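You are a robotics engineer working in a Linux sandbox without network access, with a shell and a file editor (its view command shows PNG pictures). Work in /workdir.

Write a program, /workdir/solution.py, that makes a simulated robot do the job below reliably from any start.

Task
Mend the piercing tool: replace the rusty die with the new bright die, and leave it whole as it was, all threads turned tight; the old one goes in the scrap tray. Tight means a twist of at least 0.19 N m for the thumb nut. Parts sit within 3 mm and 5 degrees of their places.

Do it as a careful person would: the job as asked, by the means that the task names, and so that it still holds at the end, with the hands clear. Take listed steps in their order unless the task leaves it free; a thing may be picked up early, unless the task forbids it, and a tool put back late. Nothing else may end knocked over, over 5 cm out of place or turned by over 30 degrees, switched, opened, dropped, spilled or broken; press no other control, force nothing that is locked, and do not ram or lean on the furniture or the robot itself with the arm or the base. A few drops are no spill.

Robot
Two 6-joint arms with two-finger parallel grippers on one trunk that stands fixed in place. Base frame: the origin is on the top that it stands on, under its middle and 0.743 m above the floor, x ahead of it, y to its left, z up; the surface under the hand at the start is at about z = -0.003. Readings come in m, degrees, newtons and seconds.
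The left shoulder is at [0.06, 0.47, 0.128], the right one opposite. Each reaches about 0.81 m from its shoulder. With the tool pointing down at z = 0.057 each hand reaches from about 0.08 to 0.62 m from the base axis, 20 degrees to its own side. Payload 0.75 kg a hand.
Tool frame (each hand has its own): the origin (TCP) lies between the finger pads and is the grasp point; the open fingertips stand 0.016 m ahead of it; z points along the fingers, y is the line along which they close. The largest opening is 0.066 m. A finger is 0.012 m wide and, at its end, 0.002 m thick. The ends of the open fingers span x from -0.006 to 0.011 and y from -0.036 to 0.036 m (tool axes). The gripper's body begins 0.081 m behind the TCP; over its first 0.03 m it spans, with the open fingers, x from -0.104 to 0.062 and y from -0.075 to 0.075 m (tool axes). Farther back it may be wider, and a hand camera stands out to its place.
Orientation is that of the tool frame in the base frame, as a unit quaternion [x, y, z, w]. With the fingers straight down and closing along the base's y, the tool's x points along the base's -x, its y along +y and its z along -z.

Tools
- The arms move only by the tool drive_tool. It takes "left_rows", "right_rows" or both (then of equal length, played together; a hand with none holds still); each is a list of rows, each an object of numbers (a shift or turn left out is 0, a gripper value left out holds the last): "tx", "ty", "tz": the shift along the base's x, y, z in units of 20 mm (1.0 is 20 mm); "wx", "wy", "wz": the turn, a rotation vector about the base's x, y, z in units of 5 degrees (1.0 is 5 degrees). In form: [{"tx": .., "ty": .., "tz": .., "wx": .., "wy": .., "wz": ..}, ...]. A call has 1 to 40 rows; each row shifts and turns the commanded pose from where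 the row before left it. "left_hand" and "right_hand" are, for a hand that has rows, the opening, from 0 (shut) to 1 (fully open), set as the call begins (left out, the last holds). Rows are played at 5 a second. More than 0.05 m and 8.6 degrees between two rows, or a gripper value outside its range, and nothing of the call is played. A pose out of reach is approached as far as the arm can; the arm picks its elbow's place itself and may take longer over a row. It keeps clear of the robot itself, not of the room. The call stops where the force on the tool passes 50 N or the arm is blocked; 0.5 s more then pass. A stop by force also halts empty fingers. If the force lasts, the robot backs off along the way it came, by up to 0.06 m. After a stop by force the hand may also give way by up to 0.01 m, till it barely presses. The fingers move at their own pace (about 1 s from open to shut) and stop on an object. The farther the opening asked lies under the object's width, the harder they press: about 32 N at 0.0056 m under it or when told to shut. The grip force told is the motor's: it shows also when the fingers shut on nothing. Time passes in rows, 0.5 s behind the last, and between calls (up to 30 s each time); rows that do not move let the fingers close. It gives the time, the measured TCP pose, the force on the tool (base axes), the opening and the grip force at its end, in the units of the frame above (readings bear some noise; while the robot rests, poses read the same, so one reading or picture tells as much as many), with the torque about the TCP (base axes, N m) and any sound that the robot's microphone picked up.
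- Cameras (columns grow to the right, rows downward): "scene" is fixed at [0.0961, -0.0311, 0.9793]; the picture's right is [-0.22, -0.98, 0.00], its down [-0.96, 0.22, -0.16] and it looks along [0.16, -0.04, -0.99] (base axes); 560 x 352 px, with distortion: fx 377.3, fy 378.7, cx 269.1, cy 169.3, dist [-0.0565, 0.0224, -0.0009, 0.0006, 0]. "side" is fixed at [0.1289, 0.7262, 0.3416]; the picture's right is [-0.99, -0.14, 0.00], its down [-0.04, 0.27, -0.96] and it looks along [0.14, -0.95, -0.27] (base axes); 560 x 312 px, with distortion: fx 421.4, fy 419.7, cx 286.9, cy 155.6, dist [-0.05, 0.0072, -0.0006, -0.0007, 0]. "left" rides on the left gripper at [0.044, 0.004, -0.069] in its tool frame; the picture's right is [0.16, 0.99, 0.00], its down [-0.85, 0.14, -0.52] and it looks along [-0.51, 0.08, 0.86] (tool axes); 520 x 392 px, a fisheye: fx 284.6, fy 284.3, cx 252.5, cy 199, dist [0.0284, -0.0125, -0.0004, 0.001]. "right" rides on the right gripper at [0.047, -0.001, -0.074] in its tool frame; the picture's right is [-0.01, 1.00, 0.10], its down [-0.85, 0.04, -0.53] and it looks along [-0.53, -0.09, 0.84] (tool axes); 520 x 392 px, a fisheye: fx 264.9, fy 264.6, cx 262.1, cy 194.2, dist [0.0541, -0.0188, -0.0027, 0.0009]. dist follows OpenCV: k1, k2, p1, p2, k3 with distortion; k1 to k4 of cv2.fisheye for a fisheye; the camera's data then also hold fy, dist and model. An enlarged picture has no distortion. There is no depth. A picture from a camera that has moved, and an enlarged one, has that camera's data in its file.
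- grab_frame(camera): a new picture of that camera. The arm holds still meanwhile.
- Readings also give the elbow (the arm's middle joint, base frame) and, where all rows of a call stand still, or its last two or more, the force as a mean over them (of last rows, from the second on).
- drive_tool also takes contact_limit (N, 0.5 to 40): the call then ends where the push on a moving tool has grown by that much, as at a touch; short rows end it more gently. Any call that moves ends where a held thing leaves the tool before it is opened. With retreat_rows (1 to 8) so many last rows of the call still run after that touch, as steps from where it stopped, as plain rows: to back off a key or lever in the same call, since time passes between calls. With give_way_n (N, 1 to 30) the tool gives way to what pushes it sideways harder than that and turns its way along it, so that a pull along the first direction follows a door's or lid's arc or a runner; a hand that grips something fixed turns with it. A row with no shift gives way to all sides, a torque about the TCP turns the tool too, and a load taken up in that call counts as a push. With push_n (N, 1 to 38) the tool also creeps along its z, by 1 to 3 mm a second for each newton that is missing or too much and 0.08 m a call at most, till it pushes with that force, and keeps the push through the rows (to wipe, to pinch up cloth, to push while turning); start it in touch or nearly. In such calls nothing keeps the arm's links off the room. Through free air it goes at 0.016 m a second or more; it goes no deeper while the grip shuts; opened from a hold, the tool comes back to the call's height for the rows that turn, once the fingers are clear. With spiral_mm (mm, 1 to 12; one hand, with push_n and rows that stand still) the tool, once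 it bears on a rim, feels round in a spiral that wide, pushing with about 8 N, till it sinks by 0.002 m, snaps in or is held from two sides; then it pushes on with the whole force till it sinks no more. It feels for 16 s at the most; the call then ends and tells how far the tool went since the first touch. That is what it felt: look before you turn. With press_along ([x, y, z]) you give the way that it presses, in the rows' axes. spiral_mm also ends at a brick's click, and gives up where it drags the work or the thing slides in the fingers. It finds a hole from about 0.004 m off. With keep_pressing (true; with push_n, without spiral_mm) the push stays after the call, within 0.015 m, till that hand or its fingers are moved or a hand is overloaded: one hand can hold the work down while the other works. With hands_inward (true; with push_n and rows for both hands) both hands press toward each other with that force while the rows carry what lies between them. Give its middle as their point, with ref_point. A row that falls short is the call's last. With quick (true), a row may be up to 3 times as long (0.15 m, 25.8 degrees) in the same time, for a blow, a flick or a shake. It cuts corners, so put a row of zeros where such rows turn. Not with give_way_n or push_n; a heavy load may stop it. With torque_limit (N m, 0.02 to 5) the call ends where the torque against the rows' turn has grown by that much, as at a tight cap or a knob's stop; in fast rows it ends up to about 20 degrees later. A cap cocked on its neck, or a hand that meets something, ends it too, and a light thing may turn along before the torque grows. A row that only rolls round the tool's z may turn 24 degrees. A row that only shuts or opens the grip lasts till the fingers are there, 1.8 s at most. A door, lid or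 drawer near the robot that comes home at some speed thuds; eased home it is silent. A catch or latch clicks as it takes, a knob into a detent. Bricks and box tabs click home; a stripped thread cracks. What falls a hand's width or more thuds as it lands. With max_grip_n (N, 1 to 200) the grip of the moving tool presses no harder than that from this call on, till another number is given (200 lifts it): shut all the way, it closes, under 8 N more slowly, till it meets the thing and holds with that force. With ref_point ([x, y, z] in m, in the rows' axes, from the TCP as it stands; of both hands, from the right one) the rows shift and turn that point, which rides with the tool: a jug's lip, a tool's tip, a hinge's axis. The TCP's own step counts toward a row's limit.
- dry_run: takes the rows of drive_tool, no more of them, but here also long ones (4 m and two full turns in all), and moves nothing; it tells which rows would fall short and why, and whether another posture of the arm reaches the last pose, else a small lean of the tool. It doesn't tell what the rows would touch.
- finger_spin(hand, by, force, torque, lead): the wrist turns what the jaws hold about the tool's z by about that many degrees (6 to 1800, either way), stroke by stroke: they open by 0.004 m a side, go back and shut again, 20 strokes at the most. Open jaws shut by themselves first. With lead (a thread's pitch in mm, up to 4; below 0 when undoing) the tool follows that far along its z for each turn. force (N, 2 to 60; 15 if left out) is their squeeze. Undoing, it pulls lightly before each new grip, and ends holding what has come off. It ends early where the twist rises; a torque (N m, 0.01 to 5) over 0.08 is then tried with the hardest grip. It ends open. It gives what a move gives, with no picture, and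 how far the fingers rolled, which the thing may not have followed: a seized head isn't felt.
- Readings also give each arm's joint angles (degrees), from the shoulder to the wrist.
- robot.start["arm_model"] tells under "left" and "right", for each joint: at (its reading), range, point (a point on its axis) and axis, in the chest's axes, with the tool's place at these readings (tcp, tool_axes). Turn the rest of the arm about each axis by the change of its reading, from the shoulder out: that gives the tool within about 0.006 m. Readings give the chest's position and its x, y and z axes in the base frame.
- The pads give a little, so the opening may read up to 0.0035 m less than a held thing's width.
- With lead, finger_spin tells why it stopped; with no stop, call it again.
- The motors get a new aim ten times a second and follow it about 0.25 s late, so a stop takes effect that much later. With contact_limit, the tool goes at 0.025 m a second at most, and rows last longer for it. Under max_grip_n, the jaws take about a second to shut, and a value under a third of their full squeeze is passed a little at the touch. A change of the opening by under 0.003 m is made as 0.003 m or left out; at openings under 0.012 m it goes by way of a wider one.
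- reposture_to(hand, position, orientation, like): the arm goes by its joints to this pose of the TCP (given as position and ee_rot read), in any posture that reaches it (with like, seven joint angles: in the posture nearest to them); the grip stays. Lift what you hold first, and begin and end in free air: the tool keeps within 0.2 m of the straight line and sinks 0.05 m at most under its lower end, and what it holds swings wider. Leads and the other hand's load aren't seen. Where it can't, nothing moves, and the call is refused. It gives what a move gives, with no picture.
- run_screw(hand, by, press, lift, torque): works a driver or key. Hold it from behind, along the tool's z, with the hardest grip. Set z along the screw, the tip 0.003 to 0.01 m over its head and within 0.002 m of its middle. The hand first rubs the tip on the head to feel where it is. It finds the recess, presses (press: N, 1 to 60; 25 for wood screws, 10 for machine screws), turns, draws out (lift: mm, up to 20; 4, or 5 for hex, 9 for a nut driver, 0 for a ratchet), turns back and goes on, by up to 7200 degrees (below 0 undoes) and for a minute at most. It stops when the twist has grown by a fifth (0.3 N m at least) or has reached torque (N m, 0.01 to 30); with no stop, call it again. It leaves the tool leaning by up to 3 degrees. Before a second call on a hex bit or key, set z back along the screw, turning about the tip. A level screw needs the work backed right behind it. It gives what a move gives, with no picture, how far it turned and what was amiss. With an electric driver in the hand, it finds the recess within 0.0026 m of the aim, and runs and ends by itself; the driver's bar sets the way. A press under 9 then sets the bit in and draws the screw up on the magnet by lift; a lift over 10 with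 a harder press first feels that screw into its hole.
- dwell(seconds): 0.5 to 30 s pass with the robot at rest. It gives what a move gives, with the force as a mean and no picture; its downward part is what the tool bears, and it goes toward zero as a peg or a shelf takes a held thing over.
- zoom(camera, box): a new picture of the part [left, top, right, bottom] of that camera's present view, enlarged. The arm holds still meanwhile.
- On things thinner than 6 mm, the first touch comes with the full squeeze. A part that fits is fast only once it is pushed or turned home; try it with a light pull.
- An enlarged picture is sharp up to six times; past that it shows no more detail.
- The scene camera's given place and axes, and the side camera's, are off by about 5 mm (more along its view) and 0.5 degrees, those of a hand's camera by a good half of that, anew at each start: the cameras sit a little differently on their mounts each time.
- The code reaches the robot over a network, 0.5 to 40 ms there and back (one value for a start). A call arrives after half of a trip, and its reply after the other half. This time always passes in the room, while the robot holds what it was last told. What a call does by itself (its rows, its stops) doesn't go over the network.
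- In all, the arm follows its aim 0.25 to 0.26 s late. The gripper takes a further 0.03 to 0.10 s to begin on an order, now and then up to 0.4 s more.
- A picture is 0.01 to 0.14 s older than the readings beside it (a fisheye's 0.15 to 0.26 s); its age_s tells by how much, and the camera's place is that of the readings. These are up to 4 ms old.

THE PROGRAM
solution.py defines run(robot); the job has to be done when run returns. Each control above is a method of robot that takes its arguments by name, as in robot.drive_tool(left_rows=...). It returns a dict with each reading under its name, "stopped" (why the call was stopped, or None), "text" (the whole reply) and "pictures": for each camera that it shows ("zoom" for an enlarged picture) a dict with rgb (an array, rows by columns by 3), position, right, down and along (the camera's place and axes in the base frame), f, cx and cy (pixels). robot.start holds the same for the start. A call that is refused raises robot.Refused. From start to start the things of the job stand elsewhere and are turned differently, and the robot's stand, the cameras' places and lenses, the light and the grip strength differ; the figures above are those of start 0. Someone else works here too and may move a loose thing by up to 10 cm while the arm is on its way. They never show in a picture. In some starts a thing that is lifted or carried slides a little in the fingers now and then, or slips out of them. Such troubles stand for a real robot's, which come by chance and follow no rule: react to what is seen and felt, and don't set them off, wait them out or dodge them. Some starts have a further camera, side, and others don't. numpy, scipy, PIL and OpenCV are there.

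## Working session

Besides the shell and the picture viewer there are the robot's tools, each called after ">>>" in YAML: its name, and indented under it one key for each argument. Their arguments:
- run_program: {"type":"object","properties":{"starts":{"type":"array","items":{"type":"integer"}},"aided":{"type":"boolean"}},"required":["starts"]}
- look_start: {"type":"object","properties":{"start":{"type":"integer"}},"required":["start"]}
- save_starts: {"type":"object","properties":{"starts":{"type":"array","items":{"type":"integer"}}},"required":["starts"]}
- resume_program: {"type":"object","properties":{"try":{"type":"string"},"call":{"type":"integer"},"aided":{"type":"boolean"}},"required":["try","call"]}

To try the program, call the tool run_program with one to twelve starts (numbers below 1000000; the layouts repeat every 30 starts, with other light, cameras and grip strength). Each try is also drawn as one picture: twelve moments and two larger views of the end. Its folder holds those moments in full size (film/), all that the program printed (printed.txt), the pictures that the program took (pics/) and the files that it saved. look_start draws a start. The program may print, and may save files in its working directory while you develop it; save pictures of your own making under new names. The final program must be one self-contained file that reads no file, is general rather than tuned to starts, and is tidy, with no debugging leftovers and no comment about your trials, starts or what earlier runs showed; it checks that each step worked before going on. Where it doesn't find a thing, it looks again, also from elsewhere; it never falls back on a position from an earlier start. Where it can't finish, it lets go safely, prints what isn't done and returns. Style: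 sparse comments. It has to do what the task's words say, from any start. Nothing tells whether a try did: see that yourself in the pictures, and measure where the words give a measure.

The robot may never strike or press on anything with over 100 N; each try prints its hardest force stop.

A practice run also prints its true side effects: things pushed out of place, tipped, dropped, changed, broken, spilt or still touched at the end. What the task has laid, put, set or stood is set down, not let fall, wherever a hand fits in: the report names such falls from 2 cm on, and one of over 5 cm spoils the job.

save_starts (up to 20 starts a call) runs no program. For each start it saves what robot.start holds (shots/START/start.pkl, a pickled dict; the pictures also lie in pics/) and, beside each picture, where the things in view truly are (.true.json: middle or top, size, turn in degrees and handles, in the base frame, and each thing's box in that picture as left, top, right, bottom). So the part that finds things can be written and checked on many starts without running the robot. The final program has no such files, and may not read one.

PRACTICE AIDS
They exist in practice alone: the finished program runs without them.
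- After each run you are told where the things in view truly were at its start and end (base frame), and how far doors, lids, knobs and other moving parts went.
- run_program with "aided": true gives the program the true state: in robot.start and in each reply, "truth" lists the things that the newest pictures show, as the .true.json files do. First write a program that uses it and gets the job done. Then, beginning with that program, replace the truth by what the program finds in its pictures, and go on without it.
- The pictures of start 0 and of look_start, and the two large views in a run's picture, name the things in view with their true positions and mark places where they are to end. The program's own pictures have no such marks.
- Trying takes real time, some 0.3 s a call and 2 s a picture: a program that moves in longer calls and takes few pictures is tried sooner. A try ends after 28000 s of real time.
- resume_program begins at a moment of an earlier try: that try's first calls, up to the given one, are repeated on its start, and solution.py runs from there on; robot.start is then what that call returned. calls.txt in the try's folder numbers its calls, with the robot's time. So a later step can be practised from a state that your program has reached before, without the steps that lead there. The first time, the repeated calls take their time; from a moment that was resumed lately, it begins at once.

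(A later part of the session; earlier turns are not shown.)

```bash
cd /workdir && ls && ls runs | tail -5 && wc -l dev/*.py && cat runs/017_start4/log.txt | head -250
```

```text
__pycache__
build.sh
dev
mont.py
pics
runs
shots
solution.py
start0
summ.py
014_start54
014_start57
015_start57
016_start4
017_start4
   88 dev/a_geom.py
  283 dev/b_vision.py
   36 dev/ba.py
  129 dev/c_parts.py
  174 dev/d_arm.py
   13 dev/dbg.py
  622 dev/e_job.py
   29 dev/t5.py
   40 dev/t6.py
   14 dev/t7.py
   18 dev/t8.py
   83 dev/z_log.py
 1529 total
   0     0  > survey 
   4     3   find_tool  True 0.99/618 g6 0.2s [ 258.22 -169.25   -4.  ] -95.85476397743878 unit 1.0606
   7     4   find bright die True 0.96/118 g59 0.2s [ -36.5 -128.7   -2.3] yaw -90.0 tilt 2.8
   9     5   find_tray  True [310.41  73.66  25.  ] [148.65 120.05]
  12     9   calibrate  0.91/108 g9 0.1s [ 52.08   6.01 -68.95]
  13     9   locate  0.97/350 g1 0.1s [3.01 3.05 1.99 0.52 0.71 0.14]
  13     9  > unscrew left thumb nut
  16    12   locate  0.91/275 g1 0.1s [ 3.08  1.46  2.45  0.42  0.45 -0.08]
  17    12   sight left thumb nut True 0.90/446 g5 0.1s [-40.1  -0.   48.6] yaw 6.0 tilt 0.2
  18    14   settle  1 [-0.97  0.11 -0.   -0.17  0.26 -0.22]
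  20    14   locate  0.92/259 g1 0.1s [ 3.4   1.41  2.4   0.45  0.4  -0.13]
  21    14   sight left thumb nut True 0.93/445 g5 0.1s [-40.2  -0.   48.7] yaw 6.0 tilt 0.2
  22    16   settle  1 [-0.45 -0.14  0.27 -0.08 -0.04  0.14]
  24    17   shut  2 0.0267 33.0
  25    21   roll -320 [-39.7  -0.5  68.8] yaw -44.7 tilt 179.6 T -0.06 F [-0.4  0.8  8.7] w 0.0267 33.3
  27    23   comes_away  False [-39.7  -0.5  68.8] yaw -44.0 tilt 179.8
  31    29   sight left thumb nut True 0.89/445 g5 0.2s [-40.5  -0.   49.6] yaw 10.5 tilt 0.3
  33    31   settle  2 [-0.25 -0.44 -0.16 -0.15  0.05 -0.27]
  35    33   shut  2 0.0261 32.8
  36    37   roll -320 [-40.   -0.4  70.1] yaw -44.0 tilt 179.7 T -0.04 F [-0.7  0.   0.7] w 0.0261 33.3
  38    38   comes_away  False [-40.   -0.4  70.1] yaw -43.7 tilt 179.8
  42    44   sight left thumb nut True 0.90/449 g5 0.1s [-40.3  -0.3  50.7] yaw 15.9 tilt 0.2
  43    45   settle  1 [ 0.35  0.56  0.72  0.32 -0.16  0.06]
  45    47   shut  2 0.0267 32.5
  46    50   roll -320 [-39.7  -0.2  72.2] yaw -44.5 tilt 179.6 T -0.07 F [-3.4 -2.4  6.8] w 0.0267 32.6
  48    53   comes_away  False [-39.7  -0.2  72.2] yaw -44.0 tilt 179.6
  52    59   sight left thumb nut True 0.91/447 g5 0.1s [-40.6   0.1  51.6] yaw 21.1 tilt 0.3
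  54    61   settle  2 [ 0.15  0.16  0.03  0.14 -0.31  0.06]
  56    62   shut  2 0.0267 33.2
  57    66   roll -320 [-40.5   0.2  72.5] yaw -44.3 tilt 179.6 T -0.04 F [-0.7 -2.1  6.8] w 0.0267 32.7
  59    68   comes_away  False [-40.5   0.2  72.5] yaw -43.9 tilt 179.7
  63    74   sight left thumb nut True 0.90/446 g5 0.1s [-40.3  -0.1  52.7] yaw 25.3 tilt 0.3
  66    76   settle  3 [-0.05  0.26 -0.16  0.1   0.11 -0.1 ]
  68    78   shut  2 0.0261 33.2
  69    82   roll -320 [-40.3  -0.4  72.7] yaw -44.4 tilt 179.7 T -0.01 F [2.4 1.8 0.2] w 0.0261 33.3
  70    83   comes_away  True [-39.4   0.   78. ] yaw -43.9 tilt 179.5
  72    84   lift  3.4 of 5.0 [ 0.1 -0.2 -3.4]
  72    84  > put_aside left thumb nut
  74    85   sight left thumb nut True 0.94/382 g5 0.1s [-39.2  -0.5  62. ] yaw -3.6 tilt 0.5 in hand [ 0.28 -0.28 20.37] [-0.1   0.15]
  75    85   choose left thumb nut [-0.2 51.8 41.6] yaw -180.0 tilt 179.8 open 36
  79    91   locate  0.87/230 g1 0.1s [ 2.75  2.61  2.77  0.66  0.76 -0.11]
  80    91   sight left thumb nut True 0.92/382 g5 0.1s [-1.4 51.7 74.6] yaw -128.3 tilt 0.7 in hand [ 0.31 -0.23 20.3 ] [-0.1   0.06]
  81    92   settle  1 [ 0.58 -0.54  0.41 -0.1  -0.31  0.23]
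  82    93   settle  1 [ 0.38 -0.34  0.71 -0.17 -0.22  0.07]
  86    96   lower  4 [ 0.18  0.16  0.11  0.01 -0.08 -0.18] [-1.2 -1.9  8.4]
  88    99   let_go  
  90   100   sight left thumb nut True 0.89/447 g5 0.1s [ 0.1 52.3 22.7] yaw -139.9 tilt 0.2
  90   100  > unscrew right thumb nut
  94   107   locate  0.93/263 g1 0.1s [ 3.7   1.77  2.34  0.66  0.48 -0.09]
  95   107   sight right thumb nut True 0.89/447 g5 0.1s [40.   0.2 47.1] yaw 0.0 tilt 0.2
  97   109   settle  2 [-0.49 -1.38 -1.65 -0.21  0.11 -0.35]
  99   110   locate  0.90/210 g1 0.0s [ 3.59  1.44  2.43  0.71  0.51 -0.24]
 100   110   sight right thumb nut True 0.89/443 g5 0.1s [40.   0.2 47. ] yaw 11.3 tilt 0.3
 103   112   settle  3 [ 0.4  -0.4  -0.12 -0.19 -0.02 -0.18]
 105   114   shut  2 0.0264 33.2
 106   118   roll -320 [40.7 -0.4 67.2] yaw -49.9 tilt 179.4 T -0.09 F [ 1.5 -1.   1.2] w 0.0264 32.8
 108   120   comes_away  False [40.7 -0.4 67.2] yaw -49.9 tilt 179.4
 112   125   sight right thumb nut True 0.90/445 g5 0.1s [40.1 -0.  47.7] yaw 17.3 tilt 0.4
 114   127   settle  2 [ 0.1   0.6   0.34  0.16  0.1  -0.02]
 116   128   shut  2 0.0269 33.2
 117   132   roll -320 [40.2  0.  68.6] yaw -51.1 tilt 179.8 T -0.08 F [-1.8  0.6  6.5] w 0.0269 33.1
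 118   132   !! FORCE [4.4, 6.5, -27.8]
 119   134   comes_away  False [40.2 -0.1 68.6] yaw -50.4 tilt 179.7
 123   140   sight right thumb nut True 0.90/445 g5 0.1s [40. -0. 49.] yaw 21.4 tilt 0.4
 126   142   settle  3 [-0.1  -0.2   0.64 -0.16  0.15 -0.17]
 128   144   shut  2 0.0262 32.6
 129   148   roll -320 [39.7  0.6 70.3] yaw -50.7 tilt 179.5 T -0.03 F [2.8 1.3 3. ] w 0.0262 32.9
 131   150   comes_away  False [39.7  0.6 70.3] yaw -50.2 tilt 179.5
 135   155   sight right thumb nut True 0.92/445 g5 0.1s [39.9 -0.  49.7] yaw 25.8 tilt 0.4
 137   157   settle  2 [ 0.3  -0.    0.31  0.09 -0.38  0.15]
 139   158   shut  2 0.0262 32.3
 140   162   roll -320 [39.5  1.5 71.4] yaw -50.5 tilt 179.2 T -0.06 F [-0.2  0.2 -0.1] w 0.0262 33.1
 142   164   comes_away  False [39.5  1.5 71.4] yaw -50.3 tilt 179.2
 146   170   sight right thumb nut True 0.90/445 g5 0.1s [40.  -0.  50.9] yaw 30.4 tilt 0.3
 147   171   settle  1 [-0.4   0.5  -0.67  0.23  0.01 -0.  ]
 149   172   shut  2 0.0269 32.8
 150   176   roll -320 [40.5 -0.  70.3] yaw -51.0 tilt 179.5 T -0.08 F [-2.9 -2.2  6.8] w 0.0269 33.0
 152   178   comes_away  False [40.5 -0.1 70.3] yaw -50.4 tilt 179.5
 156   184   sight right thumb nut True 0.93/445 g5 0.1s [40.   0.  52.2] yaw 34.5 tilt 0.3
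 157   185   settle  1 [-0.4  -0.3  -0.06 -0.25  0.07  0.16]
 159   187   shut  2 0.0262 32.6
 160   190   roll -320 [40.5 -0.3 73.9] yaw -51.0 tilt 179.8 T -0.09 F [0.5 2.3 4. ] w 0.0262 33.2
 162   192   comes_away  False [40.5 -0.3 73.9] yaw -50.2 tilt 179.7
 166   198   sight right thumb nut True 0.90/447 g5 0.2s [40.  -0.  53.2] yaw 37.8 tilt 0.3
 167   199   settle  1 [ 0.3  -0.4  -0.85 -0.12 -0.11 -0.31]
 169   200   shut  2 0.0266 32.8
 170   204   roll -320 [39.4  1.  72.3] yaw -50.7 tilt 179.9 T -0.1 F [-0.1 -2.1  4.3] w 0.0266 33.5
 171   206   comes_away  True [39.9  0.6 78.9] yaw -50.1 tilt 179.9
 173   207   lift  4.0 of 5.0 [ 0.7 -0.1 -2.8]
 173   207  > put_aside right thumb nut
 175   208   sight right thumb nut True 0.94/396 g5 0.1s [41.1 -0.7 63.7] yaw -1.7 tilt 0.2 in hand [-0.75 -0.23 20.17] [ 0.12 -0.29]
 176   208   choose right thumb nut [33.7 47.7 41.4] yaw -180.0 tilt 179.7 open 37
 180   214   locate  0.95/273 g1 0.1s [ 3.15  2.61  2.52  0.56  0.8  -0.18]
 181   214   sight right thumb nut True 0.92/396 g5 0.1s [33.1 46.4 72.7] yaw -120.2 tilt 0.9 in hand [-0.74 -0.23 20.17] [ 0.04 -0.3 ]
 182   215   settle  1 [ 0.09 -0.63  1.79 -0.12  0.05 -0.23]
 183   216   settle  1 [ 0.49 -0.13 -0.91  0.02 -0.14 -0.07]
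 186   218   lower  3 [ 0.59  0.67  0.09  0.34 -0.19  0.18] [-1.1 -1.1  9.8]
 188   221   let_go  
 190   222   sight right thumb nut True 0.87/444 g5 0.2s [32.2 48.8 22.6] yaw -130.8 tilt 0.3
 190   222  > take stripper plate
 191   222   choose stripper plate [ 0.   0.  52.5] yaw 180.0 tilt 180.0 open 44
 195   225   locate  0.88/275 g1 0.1s [ 2.94  1.82  2.44  0.49  0.71 -0.09]
 196   225   sight stripper plate True 1.00/202 g3 0.1s [-0.1  0.  35.5] yaw 0.0 tilt 0.3
 197   226   settle  1 [ 0.3   0.14 -0.22  0.23 -0.09  0.46]
 199   227   sight stripper plate True 1.00/202 g3 0.1s [-0.3  0.1 35.3] yaw 0.1 tilt 0.1
 200   228   settle  1 [-0.67  0.09 -0.39 -0.22  0.09 -0.52]
 202   230   shut  2 0.0315 33.2
 204   232   lift  21.7 of 24.7 [ 0.6  0.  -5.9]
 204   232  > put_aside stripper plate
 206   233   sight stripper plate True 1.00/192 g3 0.1s [ 2.4 -1.6 55.8] yaw 0.1 tilt 1.6 in hand [-0.1  -0.29 17.29] [-0.7   0.11]
 207   233   choose stripper plate [-68.2 -22.3  38.7] yaw 89.5 tilt 179.3 open 42
 211   237   locate  0.98/123 g1 0.0s [ 3.34  1.21  2.68  0.73  0.65 -0.14]
 212   237   sight stripper plate True 0.98/192 g3 0.1s [-67.2 -22.2  73.1] yaw -89.8 tilt 0.6 in hand [-0.08 -0.31 17.15] [-0.78  0.39]
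 213   238   settle  1 [-0.54  0.21  0.87  0.23 -0.01 -0.03]
 214   239   settle  1 [ 0.06 -0.39  0.87 -0.02 -0.22 -0.38]
 218   242   lower  4 [-0.54  0.21  0.27  0.23  0.1  -0.14] [-1.6 -0.9  3.2]
 220   246   let_go  
 222   246   sight stripper plate True 0.99/208 g3 0.1s [-66.5 -22.4  22.3] yaw -90.1 tilt 0.4
 222   246  > take rusty die
 223   246   choose rusty die [ 0.  0. 40.] yaw 180.0 tilt 180.0 open 47
 227   251   locate  0.91/282 g1 0.1s [ 2.98  1.83  2.26  0.54  0.81 -0.18]
 228   251   sight rusty die True 0.99/107 g3 0.1s [ 0.9 -0.5 18.9] yaw -0.0 tilt 0.9
 229   253   settle  1 [ 0.56 -0.68  0.88 -0.02 -0.    0.44]
 231   253   sight rusty die True 0.93/107 g3 0.1s [ 0.4 -0.6 17.6] yaw 0.1 tilt 0.8
 237   258   settle  6 [-0.12  0.39  0.38  0.12 -0.08 -0.01]
 239   260   shut  2 0.0352 33.7
 241   261   lift  8.3 of 11.8 [ 0.6 -0.1 -5.1]
 241   261  > scrap rusty die
 243   262   sight rusty die True 0.87/94 g3 0.1s [ 2.  -1.4 25.7] yaw 0.3 tilt 1.4 in hand [ 0.9  -0.11 24.67] [-0.4  0.1]
 244   262   choose rusty die [-232.5   25.4   28.9] yaw 161.1 tilt 175.0 open 45
 248   267   find_tray  True [311.46  68.04  25.  ] [140.9  114.28]
 249   268   settle  1 [ 1.54  2.36 -3.39 -0.41  0.7  -0.15]
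 258   274   lower  9 [ 0.94  1.06  0.51  0.68 -0.37 -0.19] [-3.6 -8.8  7.1]
 260   278   let_go  
 263   279   find_tray  True [312.61  72.13  25.  ] [147.71 114.11]
 263   279   scrapped  True
 263   279  > take bright die
 264   279   choose bright die [ -35.4 -128.5   21.7] yaw 90.0 tilt 177.2 open 47
 268   284   sight bright die True 0.96/112 g3 0.1s [ -38.  -129.5   -1.6] yaw -90.1 tilt 1.8
 270   286   settle  2 [ 0.69 -0.2  -0.06 -0.32  0.21 -0.24]
 272   287   sight bright die True 0.88/112 g3 0.1s [ -38.4 -130.5   -0.7] yaw -90.0 tilt 1.2
 273   288   settle  1 [-0.39  0.39  0.2   0.21  0.03 -0.17]
 275   289   shut  2 0.0354 32.9
 277   291   lift  6.5 of 10.0 [-0.3 -0.4 -5.4]
 277   291  > insert bright die
 279   292   sight bright die True 0.88/99 g3 0.1s [ -35.7 -130.4    5.8] yaw -89.6 tilt 0.5 in hand [-0.1  -0.38 24.58] [0.84 0.35]
 282   298   settle  1 [ 0.65  0.3   1.32  0.1  -0.3   0.6 ]
 284   299   locate  0.87/155 g1 0.1s [ 3.11  1.31  2.51  0.6   0.77 -0.28]
 285   300   settle  1 [ 0.38 -0.12 -0.03 -0.   -0.16  0.02]
 287   300   sight bright die True 0.85/103 g28 0.1s [-0.8  0.4 25.9] yaw -0.2 tilt 0.3 in hand [-1.01 -0.33 25.62] [0.57 0.36]
 288   300   locate  0.88/137 g1 0.0s [ 3.29  1.37  2.68  0.57  0.87 -0.26]
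 292   304   settle  4 [-0.28  0.06 -0.6  -0.06  0.03 -0.02]
 297   307   lower  5 [ 0.32  0.96  2.63  0.26 -0.15  0.14] [-2.7 -4.2 12.5]
 299   310   lift  8.4 of 9.2 [ 1.1 -0.3 -5.6]
 301   310   sight bright die True 0.89/102 g3 0.1s [ 0.3  0.6 28.4] yaw 0.4 tilt 0.4 in hand [-0.02 -0.35 24.49] [0.78 0.34]
 301   310   settle  0 [ 0.44 -0.51  1.33  0.3  -0.3   0.37]
 302   310   sight bright die True 0.83/95 g28 0.1s [ 0.9  0.6 28.9] yaw 0.1 tilt 0.9 in hand [ 0.61 -0.34 23.94] [-0.09  0.77]
 303   310   locate  0.90/136 g1 0.0s [ 3.25  1.31  2.59  0.5   0.8  -0.26]
 309   315   settle  6 [ 0.29 -0.21 -0.2   0.    0.06 -0.41]
 314   319   lower  5 [ 0.29 -0.31  3.83 -0.08 -0.02 -0.08] [-2.5 -5.  13.7]
 316   321   lift  7.2 of 8.0 [ 0.4 -0.9 -5.3]
 318   321   sight bright die True 0.84/95 g28 0.1s [ 0.6 -0.  27.3] yaw -0.0 tilt 0.5 in hand [ 0.58 -0.33 23.96] [-0.04  0.73]
 318   321   settle  0 [-0.   -0.5   0.17 -0.41  0.28 -0.  ]
 319   321   sight bright die True 0.84/94 g28 0.1s [ 0.6 -0.  27.3] yaw -0.0 tilt 0.5 in hand [ 0.56 -0.34 23.98] [-0.    0.74]
 320   321   locate  0.90/134 g1 0.0s [ 3.21  1.45  2.72  0.57  0.79 -0.36]
 327   327   settle  7 [-0.06  0.34 -0.02 -0.01 -0.09 -0.27]
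 334   332   lower  7 [-0.36  0.44  0.91  0.23 -0.18 -0.03] [-2.8 -2.5 17.2]
 336   336   let_go  
 338   336   locate  0.88/177 g1 0.0s [ 3.    1.46  2.56  0.49  0.8  -0.28]
 339   336   sight bright die True 0.91/107 g3 0.1s [ 0.6 -0.1 18.3] yaw 0.0 tilt 0.7
 339   336  > take stripper plate
 340   336   choose stripper plate [-66.5 -22.5  39.4] yaw 89.9 tilt 179.6 open 44
 344   341   locate  0.94/237 g1 0.1s [ 3.4   1.3   2.28  0.6   0.62 -0.06]
 345   341   sight stripper plate True 1.00/208 g3 0.1s [-66.2 -21.9  21.8] yaw -90.2 tilt 0.7
 347   343   settle  2 [ 1.05  0.31 -0.26  0.3   0.15 -0.43]
 349   344   sight stripper plate True 0.99/208 g3 0.1s [-66.6 -22.4  22.1] yaw -90.1 tilt 0.2
 356   349   settle  7 [ 0.25 -0.1   0.31 -0.13 -0.06 -0.18]
 358   351   shut  2 0.0315 33.1
 360   353   lift  5.4 of 10.0 [-0.9  0.3 -6. ]
 360   353  > insert stripper plate
 362   354   sight stripper plate True 1.00/192 g3 0.1s [-64.6 -23.2  27. ] yaw -89.9 tilt 0.9 in hand [-0.05 -0.29 18.52] [-0.11  0.05]
 365   359   settle  1 [-0.34 -0.19  1.45  0.04 -0.29  0.2 ]
 367   360   locate  0.86/129 g1 0.0s [ 2.68  1.86  2.22  0.44  0.64 -0.13]
 368   360   settle  1 [-0.87 -0.13  1.19 -0.04 -0.19  0.14]
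 370   361   sight stripper plate True 0.98/191 g3 0.1s [ 0.2 -0.7 58.8] yaw 0.3 tilt 0.2 in hand [-0.02 -0.3  18.57] [-0.06  0.09]
 371   361   locate  0.84/118 g1 0.0s [ 3.09  1.72  2.5   0.42  0.67 -0.19]
 374   363   settle  3 [-0.26  0.28 -0.59 -0.24  0.05  0.2 ]
 381   368   lower  7 [ 0.14  0.68 11.33  0.31 -0.23  0.03] [-2.9 -3.5 11.1]
 383   371   lift  13.5 of 13.4 [-0.6  0.4 -6.3]
 385   371   sight stripper plate True 0.95/191 g3 0.1s [-0.3  0.1 59. ] yaw -0.1 tilt 1.3 in hand [-0.05 -0.44 18.59] [0.11 0.99]
 386   372   settle  1 [ 0.29 -0.02  0.79  0.12  0.01  0.05]
 388   373   sight stripper plate True 0.98/191 g3 0.1s [-0.1  0.  58.6] yaw 0.0 tilt 0.9 in hand [-0.03 -0.33 18.57] [-0.01  0.28]
 389   373   locate  0.86/118 g1 0.0s [ 2.82  1.9   2.37  0.47  0.57 -0.14]
 392   375   settle  3 [-0.16  0.36  0.18  0.16 -0.09 -0.08]
 400   381   lower  8 [ 0.24  0.76 11.5   0.24 -0.18  0.08] [-2.7 -2.  11.6]
 402   383   lift  12.2 of 13.2 [ 0.   0.3 -5.5]
 404   384   sight stripper plate True 0.97/192 g3 0.1s [-0.1 -0.2 57.8] yaw 0.2 tilt 0.1 in hand [-0.01 -0.29 18.58] [-0.16  0.15]
 404   384   settle  0 [-0.15  0.18 -0.02 -0.04  0.14  0.15]
 405   384   sight stripper plate True 0.97/193 g3 0.1s [-0.1 -0.2 57.8] yaw 0.2 tilt 0.2 in hand [-0.01 -0.29 18.58] [-0.16  0.12]
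 406   384   locate  0.83/117 g1 0.0s [ 2.71  1.93  2.53  0.37  0.63 -0.19]
 407   385   settle  1 [-0.08 -0.08  0.33 -0.08 -0.19  0.18]
 415   390   lower  8 [-0.58  0.82 11.75  0.33  0.03 -0.14] [-3.8 -2.7 10.7]
 417   393   lift  12.2 of 13.0 [-1.3  0.6 -6.3]
 419   393   sight stripper plate True 0.97/191 g3 0.1s [ 0.7 -1.  58. ] yaw -0.2 tilt 0.2 in hand [ 0.03 -0.29 18.61] [-0.5   0.09]
 420   394   settle  1 [ 0.26  0.09  0.6  -0.   -0.06 -0.02]
 422   395   sight stripper plate True 0.97/191 g3 0.1s [-0.   0.4 58.4] yaw -0.0 tilt 0.2 in hand [ 0.03 -0.32 18.61] [-0.49  0.26]
 423   395   locate  0.82/118 g1 0.0s [ 2.78  1.66  2.43  0.44  0.55 -0.11]
 426   397   settle  3 [ 0.37  0.04 -0.4  -0.09  0.18 -0.1 ]
 430   400   lower  4 [ 0.77  0.54 18.52  0.29 -0.4  -0.27] [-1.9 -2.  13. ]
 432   402   lift  5.5 of 6.2 [ 0.7 -0.1 -6.5]
 434   403   sight stripper plate True 0.97/190 g3 0.1s [ 0.9  2.  58.1] yaw -0.3 tilt 0.7 in hand [ 0.09 -0.33 18.66] [-0.9   0.35]
 435   403   settle  1 [-0.41 -0.81  0.15 -0.26  0.04 -0.17]
 437   404   sight stripper plate True 0.98/193 g3 0.1s [ 0.9 -0.4 58. ] yaw -0.2 tilt 0.5 in hand [ 0.08 -0.29 18.62] [-0.93  0.01]
 438   404   locate  0.85/117 g1 0.0s [ 2.87  1.71  2.64  0.5   0.65 -0.13]
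 441   406   settle  3 [-0.27  0.05 -0.4   0.1  -0.02 -0.18]
 455   417   lower  14 [-0.67 -0.25 -0.28  0.33 -0.28  0.13] [-2.4 -2.8 16.7]
 457   420   let_go  
 459   421   locate  0.86/225 g1 0.0s [ 2.97  1.44  2.63  0.52  0.86 -0.2 ]
 460   421   sight stripper plate True 0.99/200 g3 0.1s [-0.   0.3 35.6] yaw 0.0 tilt 0.4
 460   421  > take left thumb nut
 461   421   choose left thumb nut [ 0.1 52.4 42.3] yaw 180.0 tilt 179.8 open 40
 465   424   locate  0.86/283 g1 0.1s [ 2.9   2.41  2.7   0.64  0.89 -0.13]
 466   424   sight left thumb nut True 0.92/448 g5 0.2s [ 0.4 52.6 22.8] yaw -140.0 tilt 0.2
 468   426   settle  2 [ 0.02 -0.03 -1.03 -0.2   0.31 -0.27]
 470   427   sight left thumb nut True 0.91/445 g5 0.1s [-0.1 52.2 22.6] yaw -139.9 tilt 0.3
 472   428   settle  2 [ 0.12 -0.2  -0.24 -0.25  0.01  0.15]
 474   430   shut  2 0.0269 32.7
 476   432   lift  7.7 of 10.0 [-0.4  0.3 -3.4]
 476   432  > start_thread left thumb nut
 478   432   sight left thumb nut True 0.92/404 g5 0.1s [ 0.2 52.5 29.8] yaw -139.9 tilt 0.6 in hand [-0.01 -0.23 20.51] [0.3  0.02]
 482   439   locate  0.97/278 g1 0.0s [ 3.27  1.31  2.48  0.22  0.64 -0.14]
 484   440   settle  2 [-0.18 -0.74 -0.71 -0.2   0.12  0.01]
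 486   441   sight left thumb nut True 0.90/406 g5 0.1s [-39.7  -0.3  62.5] yaw -4.1 tilt 0.4 in hand [-0.   -0.24 20.54] [0.22 0.08]
 487   441   locate  0.96/250 g1 0.0s [ 3.49  1.05  2.31  0.26  0.6  -0.08]
 488   442   settle  1 [ 0.08 -0.21  0.35  0.33 -0.24 -0.03]
 492   445   lower  4 [-0.12  0.19  0.15 -0.01  0.01  0.19] [-2.5 -1.2 12.1]
 493   449   roll 320 [-39.9   0.2  71.3] yaw -3.0 tilt 179.6 T 0.01 F [-3.5 -3.6  6.9] w 0.0269 32.6
 495   452   comes_away  False [-39.9   0.1  71.3] yaw -3.6 tilt 179.5
 495   452  > tighten left thumb nut
 499   458   sight left thumb nut True 0.91/446 g5 0.1s [-40.    0.   52.4] yaw 36.3 tilt 0.0
 500   459   settle  1 [-0.36  0.1  -0.51 -0.37 -0.    0.09]
 502   461   shut  2 0.0264 12.5
 503   465   roll 285 [-40.9  -0.5  72.5] yaw 32.0 tilt 179.8 T 0.04 F [-1.  -0.2 -6.1] w 0.0264 12.6
 508   471   sight left thumb nut True 0.92/445 g5 0.1s [-40.    0.2  51.4] yaw 45.9 tilt 0.2
 510   472   settle  2 [ 0.14 -0.6  -0.77 -0.05  0.12 -0.02]
 512   475   shut  2 0.0272 12.6
 513   478   roll 286 [-39.4   0.6  69.4] yaw 31.8 tilt 179.9 T 0.08 F [ 1.   2.4 -2.8] w 0.0274 12.9
 518   484   sight left thumb nut True 0.91/447 g5 0.1s [-40.2   0.   50.3] yaw 54.2 tilt 0.1
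 519   485   settle  1 [ 0.14  0.4  -0.43  0.21  0.09  0.19]
 521   487   shut  2 0.0264 13.3
```

```bash
cd /workdir && cat dev/a_geom.py dev/b_vision.py dev/c_parts.py
```

```text
"""Mend the piercing tool: swap its rusty die for the bright one and rebuild it."""
from contextlib import suppress
from itertools import combinations, product

import cv2
import numpy as np
from scipy.spatial import ConvexHull
from scipy.spatial.transform import Rotation

MM = 1e-3
DEG = np.pi / 180
UP = np.array([0.0, 0.0, 1.0])
DOWN = np.diag([-1.0, 1.0, -1.0])


class Trouble(Exception):
    """A step that did not work out."""


# ---------------------------------------------------------------- geometry

def rot(vector):
    return Rotation.from_rotvec(vector).as_matrix()


def rotvec(matrix):
    return Rotation.from_matrix(matrix[:3, :3]).as_rotvec()


def pose(turn=None, place=(0, 0, 0)):
    T = np.eye(4)
    T[:3, :3] = np.eye(3) if turn is None else turn[:3, :3]
    T[:3, 3] = place
    return T


def flat(place, yaw=0.0):
    return pose(rot(UP * yaw), place)


def shift(x=0.0, y=0.0, z=0.0):
    return pose(place=(x, y, z))


def spin(angle):
    return pose(rot(UP * angle))


def lean(angle):
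    return pose(rot((0, angle, 0)))


def inv(T):
    return pose(T[:3, :3].T, -T[:3, :3].T @ T[:3, 3])


def carry(T, points):
    return np.asarray(points) @ T[:3, :3].T + T[:3, 3]


def yaw_of(T):
    return np.arctan2(-T[0, 1], T[1, 1])


def tilt_of(T):
    return np.arccos(min(1.0, abs(T[2, 2])))


def wrap(angle, period=2 * np.pi):
    return (angle + period / 2) % period - period / 2


def norm(v):
    return np.linalg.norm(v, axis=-1)


def unit(v):
    return v / (norm(v)[..., None] + 1e-12)


def gap(A, B):
    """Shift and turn, in base axes, that lead from pose B to pose A."""
    return np.r_[A[:3, 3] - B[:3, 3], rotvec(A[:3, :3] @ B[:3, :3].T)]


def moved(T, step):
    return pose(rot(step[3:6]) @ T[:3, :3], T[:3, 3] + step[:3])


# ---------------------------------------------------------------- pictures

class View:
    """A picture with its lens and the camera's pose."""

    def __init__(self, data):
        self.rgb = np.asarray(data["rgb"])
        self.height, self.width = self.rgb.shape[:2]
        axes = np.column_stack([data["right"], data["down"], data["along"]])
        self.pose = pose(rot(rotvec(axes)), data["position"])
        self.focal = np.array([data["f"], data.get("fy", data["f"])], float)
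        self.centre = np.array([data["cx"], data["cy"]], float)
        self.model, self.dist = data.get("model"), data.get("dist")
        self.tone = cv2.GaussianBlur(np.sqrt(self.rgb.astype(np.float32) + 4), (0, 0), 0.7)
        self.cover = Shape()
        self.maps = {}

    @property
    def eye(self):
        return self.pose[:3, 3]

    def depth(self, points):
        return (points - self.eye) @ self.pose[:3, 2]

    def project(self, points):
        local = (points - self.eye) @ self.pose[:3, :3]
        plane = local[..., :2] / np.maximum(local[..., 2:], 1e-4)
        r = norm(plane)[..., None] + 1e-9
        if self.model == "fisheye":
            t = np.arctan(r)
            plane = plane * t / r * (1 + sum(k * t ** (2 * i + 2) for i, k in enumerate(self.dist)))
        elif self.dist is not None:
            r = np.minimum(r, 1.3)
            plane = plane * (1 + self.dist[0] * r ** 2 + self.dist[1] * r ** 4)
        return plane * self.focal + self.centre

    def rays(self, pixels):
        plane = (np.asarray(pixels, float) - self.centre) / self.focal
        return unit(np.concatenate([plane, np.ones_like(plane[..., :1])], -1)) @ self.pose[:3, :3].T

    def on_level(self, pixels, z):
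        rays = self.rays(pixels)
        return self.eye + rays * ((z - self.eye[2]) / np.minimum(rays[..., 2:], -1e-3))

    def shows(self, pixels, margin=2):
        return np.all((pixels > margin) & (pixels < np.array([self.width, self.height]) - 1 - margin), -1)

    def edge_maps(self, cell):
        """Edge strength in eight directions, on a coarse grid."""
        if cell not in self.maps:
            dx, dy = (cv2.Sobel(self.tone, -1, *order, scale=0.25) for order in ((1, 0), (0, 1)))
            doubled = ((dx + 1j * dy) ** 2).mean(2)
            strength, angle = abs(doubled) / (abs(doubled) + 0.6 ** 2), np.angle(doubled)
            maps = []
            for k in range(8):
                layer = (strength * np.maximum(np.cos(angle - k * np.pi / 4), 0) ** 3).astype(np.float32)
                layer = cv2.dilate(layer, np.ones((cell | 1, cell | 1)))[::cell, ::cell]
                maps.append(np.pad(0.5 * (layer + cv2.dilate(layer, np.ones((3, 3)))), 1))
            self.maps[cell] = np.array(maps)
        return self.maps[cell]

    def patches(self, colour, z):
        """Convex outlines, on the level z, of the areas that have this colour."""
        smooth = cv2.GaussianBlur(self.rgb.astype(np.float32), (0, 0), 0.8)
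        hue, saturation, value = cv2.split(cv2.cvtColor(smooth, cv2.COLOR_RGB2HSV))
        if colour == "bright":
            window = int(np.clip(0.1 * self.focal[0] / (self.eye[2] - z), 15, 201)) | 1
            ground = cv2.medianBlur(value.astype(np.uint8), window)
            mask = (saturation < 0.35) & (value > 1.22 * ground)
        else:
            middle, spread, least = HUES[colour]
            mask = (abs(wrap(hue - middle, 360)) < spread) & (saturation > least) & (value > 25)
        mask = cv2.morphologyEx(mask.astype(np.uint8), cv2.MORPH_OPEN, np.ones((3, 3)))
        contours = cv2.findContours(mask, cv2.RETR_EXTERNAL, cv2.CHAIN_APPROX_SIMPLE)[0]
        return [Patch(self.on_level(c[:, 0], z)) for c in contours if cv2.contourArea(c) > 12]


HUES = {"red": (358, 12, 0.45), "rust": (20, 9, 0.38), "brass": (49, 17, 0.28), "blue": (220, 20, 0.45)}


class Patch:
    def __init__(self, points):
        self.outline = cv2.convexHull(points[:, :2].astype(np.float32) / np.float32(MM))[:, 0]
        centre, sides, angle = cv2.minAreaRect(self.outline)
        self.pose = flat(np.r_[centre, 0] * MM + UP * points[0, 2], angle * DEG)
        self.centre, self.sides = self.pose[:3, 3], np.array(sides) * MM

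    def inset(self, point):
        return cv2.pointPolygonTest(self.outline, (float(point[0] / MM), float(point[1] / MM)), True) * MM


def sample(image, pixels):
    grid = np.clip(pixels, -1e4, 1e4).astype(np.float32).reshape(len(pixels), -1, 2)
    values = cv2.remap(image, grid, None, cv2.INTER_LINEAR, borderMode=cv2.BORDER_REPLICATE)
    return values.reshape(pixels.shape[:-1] + image.shape[2:])


# ---------------------------------------------------------------- part models

STEP, DARK, GROOVE = range(3)


class Shape:
    """Edge samples and convex solids of a rigid part.

    A DARK edge is darker on the side that its `across` vector points to.
    """

    def __init__(self):
        self.points, self.along, self.across = (np.zeros((0, 3)) for _ in range(3))
        self.kinds = np.zeros(0, int)
        self.solids = []

    def add(self, points, along, across, kinds):
        self.points = np.vstack([self.points, points])
        self.along = np.vstack([self.along, np.broadcast_to(along, points.shape)])
        self.across = np.vstack([self.across, np.broadcast_to(across, points.shape)])
        self.kinds = np.r_[self.kinds, np.broadcast_to(kinds, len(points))]

    def line(self, a, b, kind=STEP, pitch=2.0):
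        a, b = np.array(a, float), np.array(b, float)
        count = max(2, int(norm(b - a) / pitch))
        steps = np.linspace(0, 1, count + 2)[1:-1, None]
        self.add(a + steps * (b - a), unit(b - a), np.cross(unit(b - a), UP), kind)

    def outline(self, corners, z, kind=STEP, pitch=2.0):
        for a, b in zip(corners, np.roll(corners, -1, 0)):
            self.line((*a, z), (*b, z), kind, pitch)

    def ring(self, centre, radius, kind=STEP, hole=False, count=20):
        out = np.c_[circle((0, 0), 1, count), np.zeros(count)]
        self.add(np.array(centre) + radius * out, np.cross(UP, out), -out if hole else out, kind)

    def prism(self, corners, low, high):
        sides = unit(np.roll(corners, -1, 0) - corners)
        normals = np.c_[sides[:, 1], -sides[:, 0], np.zeros(len(sides))]
        offsets = np.sum(normals[:, :2] * corners, 1)
        self.solids.append((np.vstack([normals, UP, -UP]), np.r_[offsets, high, -low]))

    def at(self, T, scale=1.0):
        out, R = Shape(), T[:3, :3]
        out.add(carry(T, self.points * scale), self.along @ R.T, self.across @ R.T, self.kinds)
        out.solids = [(n @ R.T, d * scale + n @ R.T @ T[:3, 3]) for n, d in self.solids]
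        return out

    def bulk(self):
        out = Shape()
        out.solids = self.solids
        return out

    def __add__(self, other):
        out = self.at(np.eye(4))
        out.add(other.points, other.along, other.across, other.kinds)
        out.solids = self.solids + other.solids
        return out

    def hides(self, eye, points):
        rays = unit(eye - points)
        hidden = np.zeros(len(points), bool)
        for normals, offsets in self.solids:
            room = offsets - 0.15 * MM - points @ normals.T
            rate = rays @ normals.T
            reach = room / np.where(abs(rate) < 1e-9, 1e-9, rate)
            enter = np.where(rate <= -1e-9, reach, 0).max(1)
            leave = np.where(rate > -1e-9, reach, np.inf).min(1)
            hidden |= np.maximum(enter, 0) < np.minimum(leave, norm(eye - points))
        return hidden

    def room(self, points):
        """Roughly the least distance between the points and the solids."""
        return min(((points @ normals.T - offsets).max(1).min() for normals, offsets in self.solids), default=1.0)


def circle(centre, radius, count=12):
    angles = np.arange(count) * 2 * np.pi / count
    return np.array(centre) + radius * np.c_[np.cos(angles), np.sin(angles)]


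def rectangle(x0, x1, y0, y1):
    return np.array([(x0, y0), (x1, y0), (x1, y1), (x0, y1)], float)


# ---------------------------------------------------------------- fitting models to pictures

class Edges:
    """The edges that a picture shows across each visible sample of a shape."""

    def __init__(self, view, shape, reach):
        pixels = view.project(shape.points)
        seen = view.shows(pixels, 4) & (view.depth(shape.points) > 0.02)
        seen[seen] = ~shape.hides(view.eye, shape.points[seen])
        self.index = np.flatnonzero(seen)
        self.points, self.pixels, self.kinds = shape.points[seen], pixels[seen], shape.kinds[seen]
        if len(self.index) < 8:
            raise Trouble("the part is out of sight")
        along = unit(view.project(self.points + 0.1 * MM * shape.along[seen]) - self.pixels)
        across = view.project(self.points + 0.1 * MM * shape.across[seen]) - self.pixels
        normals = along[:, ::-1] * (1, -1)
        self.normals = normals * np.where(np.sum(normals * across, 1) < 0, -1, 1)[:, None]
        steps = np.arange(-reach - 4, reach + 4.1, 0.5)
        spots = self.pixels[:, None] + steps[None, :, None] * self.normals[:, None]
        tone = np.mean([sample(view.tone, spots + k * along[:, None]) for k in (-1.5, 0, 1.5)], 0)
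        grey = tone.mean(2)
        slope = np.roll(tone, -2, 1) - np.roll(tone, 2, 1)
        trough = np.minimum(np.roll(grey, 6, 1), np.roll(grey, -6, 1)) - grey
        response = np.choose(self.kinds[:, None], [norm(slope) / 3 ** 0.5, -slope.mean(2), trough])
        before, here, after = response[:, 7:-9], response[:, 8:-8], response[:, 9:-7]
        peak = (here > before) & (here >= after) & (here > 0.15)
        self.offsets = steps[8:-8] + np.where(peak, 0.25 * (after - before) / (2 * here - before - after + 1e-6), 0)
        self.strength = np.where(peak, here ** 2 / (here ** 2 + 0.5 ** 2) * (1 + here / 4), 0)

    def match(self, expected, blur):
        """Soft choice of an edge near each expected offset, and its weight."""
        weights = self.strength * np.exp(-0.5 * ((self.offsets - expected[:, None]) / blur) ** 2)
        total = weights.sum(1)
        return (weights * self.offsets).sum(1) / (total + 1e-9), total / (total + 0.3)


class Fit:
    """Moves a shape from a guessed pose until its edges lie on those of the picture.

    `freedom` holds the expected errors: three shifts and turns in the shape's axes, and the size.
    """

    def __init__(self, view, shape, guess, freedom, reach):
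        freedom = np.r_[freedom, np.zeros(7 - len(freedom))]
        middle = shape.points.mean(0)
        x = np.zeros(7)

        def placed(x):
            step = x * freedom
            return guess @ pose(rot(step[3:6]), middle + step[:3]) @ shift(*-middle), 1 + step[6]

        def offsets(x):
            T, size = placed(x)
            pixels = view.project(carry(T, shape.points[edges.index] * size))
            return np.sum((pixels - edges.pixels) * edges.normals, 1)

        for span, blurs in ((reach, np.geomspace(reach / 2, 2, 7)), (5, (2, 1.5, 1.2, 1, 0.8, 0.8))):
            edges = Edges(view, shape.at(*placed(x)) + view.cover, span)
            slopes = np.column_stack([offsets(x + 0.01 * e) - offsets(x) for e in np.eye(7)]) / 0.01
            for blur in blurs:
                now = offsets(x)
                found, weights = edges.match(now, blur)
                weighted = slopes.T * weights / (2 * blur) ** 2
                information = weighted @ slopes + np.eye(7)
                x += np.linalg.solve(information, weighted @ (found - now) - x)
        self.pose, self.size = placed(x)
        self.edges, self.weights = edges, weights
        self.share = np.sum(weights > 0.4) / max(len(weights), 40)


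def slide(view, shape, guess, span):
    """Shifts a guess on its level, by `span` at most, to where most of its edges meet edges."""
    edges = Edges(view, shape.at(guess) + view.cover, 0)
    cell = int(np.clip(np.ptp(edges.pixels, axis=0).max() / 60, 2, 7))
    maps = view.edge_maps(cell)
    middle = edges.points.mean(0)
    cells = min(40, int(span * view.focal[0] / view.depth(middle) / cell) + 1)
    steps = np.arange(-cells, cells + 1)
    columns, rows = np.round(edges.pixels / cell).astype(int).T[:, :, None] + 1 + steps
    layers = np.round(np.arctan2(*edges.normals.T[::-1]) * 8 / np.pi).astype(int) % 8
    scores = maps[layers[:, None, None], rows.clip(0, maps.shape[1] - 1)[:, None],
                  columns.clip(0, maps.shape[2] - 1)[:, :, None]].mean(0)
    best = steps[list(np.unravel_index(scores.argmax(), scores.shape))] * cell
    place = view.on_level(view.project(middle) + best, middle[2])
    return scores.max(), shift(*place - middle) @ guess, 3 * cell


def match(view, shape, guesses, freedom, span):
    """The best fit of a shape near any of the guessed poses, or None if it is out of sight."""
    slid, fits = [], []
    for guess in guesses:
        with suppress(Trouble):
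            slid.append(slide(view, shape, guess, span))
    for _, guess, reach in sorted(slid, key=lambda s: -s[0])[:8]:
        with suppress(Trouble):
            fits.append(Fit(view, shape, guess, freedom, reach))
            if len(fits) >= 4 and max(fit.share for fit in fits) > 0.9:
                break
    return max(fits, key=lambda fit: fit.share + fit.weights.mean(), default=None)



# ---------------------------------------------------------------- the tool and the hand

# Proportions in mm for a plate 108 mm long; the true size is measured.
# The tool's frame has its origin on the bench under the die, x along the plate, y toward the pillars.
DECK, POCKET_FLOOR, PLATE_SEAT, NUT_SEAT, STUD_TOP, PILLAR_TOP = 22.4, 16.9, 35.45, 46.6, 53.1, 61.4
STUDS = (-40.0, 40.0)
PITCH = 1.25


def base_shape():
    shape = Shape()
    deck = rectangle(-79.15, 79.15, -41.9, 65.15)
    shape.outline(deck, DECK, pitch=4)
    shape.prism(deck, 0, DECK)
    shape.outline(rectangle(-24.6, 24.6, -18.1, 18.1), DECK)
    for side in (-1, 1):
        shape.line((side * 24.1, -42, DECK), (side * 24.1, -18, DECK), GROOVE, 1.2)
        shape.line((side * 24.1, 18, DECK), (side * 24.1, 65.1, DECK), GROOVE, 1.5)
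        pillar, bolt = (side * 61.4, 50.2), (side * 93, 9.3)
        shape.ring((*pillar, PILLAR_TOP), 6.1, DARK)
        shape.ring((*pillar, 28), 10.25)
        shape.prism(circle(pillar, 7.7), DECK, 60)
        shape.prism(circle(pillar, 10.2), DECK, 28)
        lug = rectangle(*sorted((side * 70, side * 103.8)), -6.9, 25.5)
        shape.outline(lug, 6.5, pitch=3)
        shape.prism(lug, 0, 6.5)
        shape.ring((*bolt, 7.9), 8.2, DARK)
        shape.prism(circle(bolt, 6.5), 6.5, 13)
    for x in STUDS:
        shape.ring((x, 0, STUD_TOP), 2.77, DARK)
        shape.prism(circle((x, 0), 9.3), DECK, PLATE_SEAT)
        shape.prism(circle((x, 0), 3.7), PLATE_SEAT, STUD_TOP - 1)
    return shape


def plate_shape():
    shape, height = Shape(), NUT_SEAT - PLATE_SEAT
    outline = rectangle(-54, 54, -14.85, 14.85)
    shape.outline(outline, height)
    shape.outline(outline, 0)
    shape.prism(outline, 0, height)
    for x in STUDS:
        shape.ring((np.sign(x) * 8.38, 0, height), 2.5, DARK, hole=True, count=16)
        shape.ring((x, 0, height), 4.3, hole=True)
    return shape


def nut_shape():
    shape = Shape()
    knurl = circle((0, 0), 1, 64) * np.tile((1, 0.965), 32)[:, None]
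    for radius, z in ((12.1, 15.79), (13.02, 14.8), (13.02, 6.5)):
        shape.outline(knurl * radius, z)
    for corner in knurl * 13.02:
        shape.line((*corner, 7), (*corner, 14), pitch=3)
    shape.ring((0, 0, 15.79), 3.97, DARK, hole=True, count=61)
    shape.ring((0, 0, 0), 8.3)
    shape.prism(circle((0, 0), 12.55, 24), 6.5, 14.8)
    shape.prism(circle((0, 0), 8.3), 0, 6.5)
    return shape


def die_shape():
    shape = Shape()
    outline = np.array([(-14.4, -16.7), (23.2, -16.7), (23.2, 16.7), (-23.2, 16.7), (-23.2, -7.9)])
    shape.outline(outline - 0.2 * np.sign(outline), 18.4)
    shape.outline(outline, 0, pitch=6)
    shape.prism(outline, 0, 18.2)
    for x in (-8.38, 8.38):
        shape.ring((x, 0, 18.4), 2.25, DARK, hole=True, count=16)
    return shape


TIP = 16 * MM
BODY = np.array([(x, y, -81) for x, y in ((-104, -30), (-104, 30), (62, -30), (62, 30), (0, -90), (0, 90))]) * MM


def finger_edges(opening):
    shape = Shape()
    for side in (-1, 1):
        for a, b in (((-1.6, 0, 16), (8.4, 0, 16)), ((-1.6, 0, 16), (-6.5, 0, -14)),
                     ((8.3, 2.95, 15), (14.2, 15.4, -14))):
            a, b, inside = (np.array([a, b, (4, 0, -5)]) * MM + (0, opening / 2, 0)) * (1, side, 1)
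            shape.add(np.linspace(a, b, 20)[1:-1], unit(b - a), unit(inside - (a + b) / 2), DARK)
    return shape


def finger_points(opening):
    """Points along the four long edges of each finger."""
    tip = [(x, y, 16.5) for x in (-3, 9.5) for y in (-0.5, 3.5)]
    root = [(x, y, -50) for x in (-15, 25) for y in (-0.5, 36)]
    finger = np.linspace(tip, root, 14).reshape(-1, 3) * MM + (0, opening / 2, 0)
    return np.array([finger, finger * (1, -1, 1)])


def finger_bulk(opening):
    shape = Shape()
    for finger in finger_points(opening):
        planes = ConvexHull(finger).equations
        shape.solids.append((planes[:, :3], -planes[:, 3]))
    return shape


class Part:
    """A loose part: where it is (None while that is unknown) and where it belongs."""

    def __init__(self, name, shape, colour, period, grip_height, seat, lead_in):
        self.name, self.shape, self.colour, self.period = name, shape, colour, period
        self.grip_height, self.seat, self.lead_in = grip_height, seat, lead_in
        self.size = np.ptp(shape.points, axis=0)
        self.round = period < 90 * DEG
        self.pose = seat
        self.spots = []

    def turned(self, T, turn):
        half = self.size[2] / 2
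        return T @ shift(z=half) @ turn @ shift(z=-half)

    def all_ways(self, T):
        count = int(self.period / ((2 if self.round else 6) * DEG))
        return [T @ spin(self.period * k / count) for k in range(count)]

    def sits(self, height=1.5 * MM):
        if self.pose is None:
            return False
        miss = inv(self.seat) @ self.pose
        askew = 0 if self.round else abs(wrap(yaw_of(miss), self.period))
        return norm(miss[:2, 3]) < 2.5 * MM and abs(miss[2, 3]) < height and max(askew, tilt_of(miss)) < 3 * DEG
```

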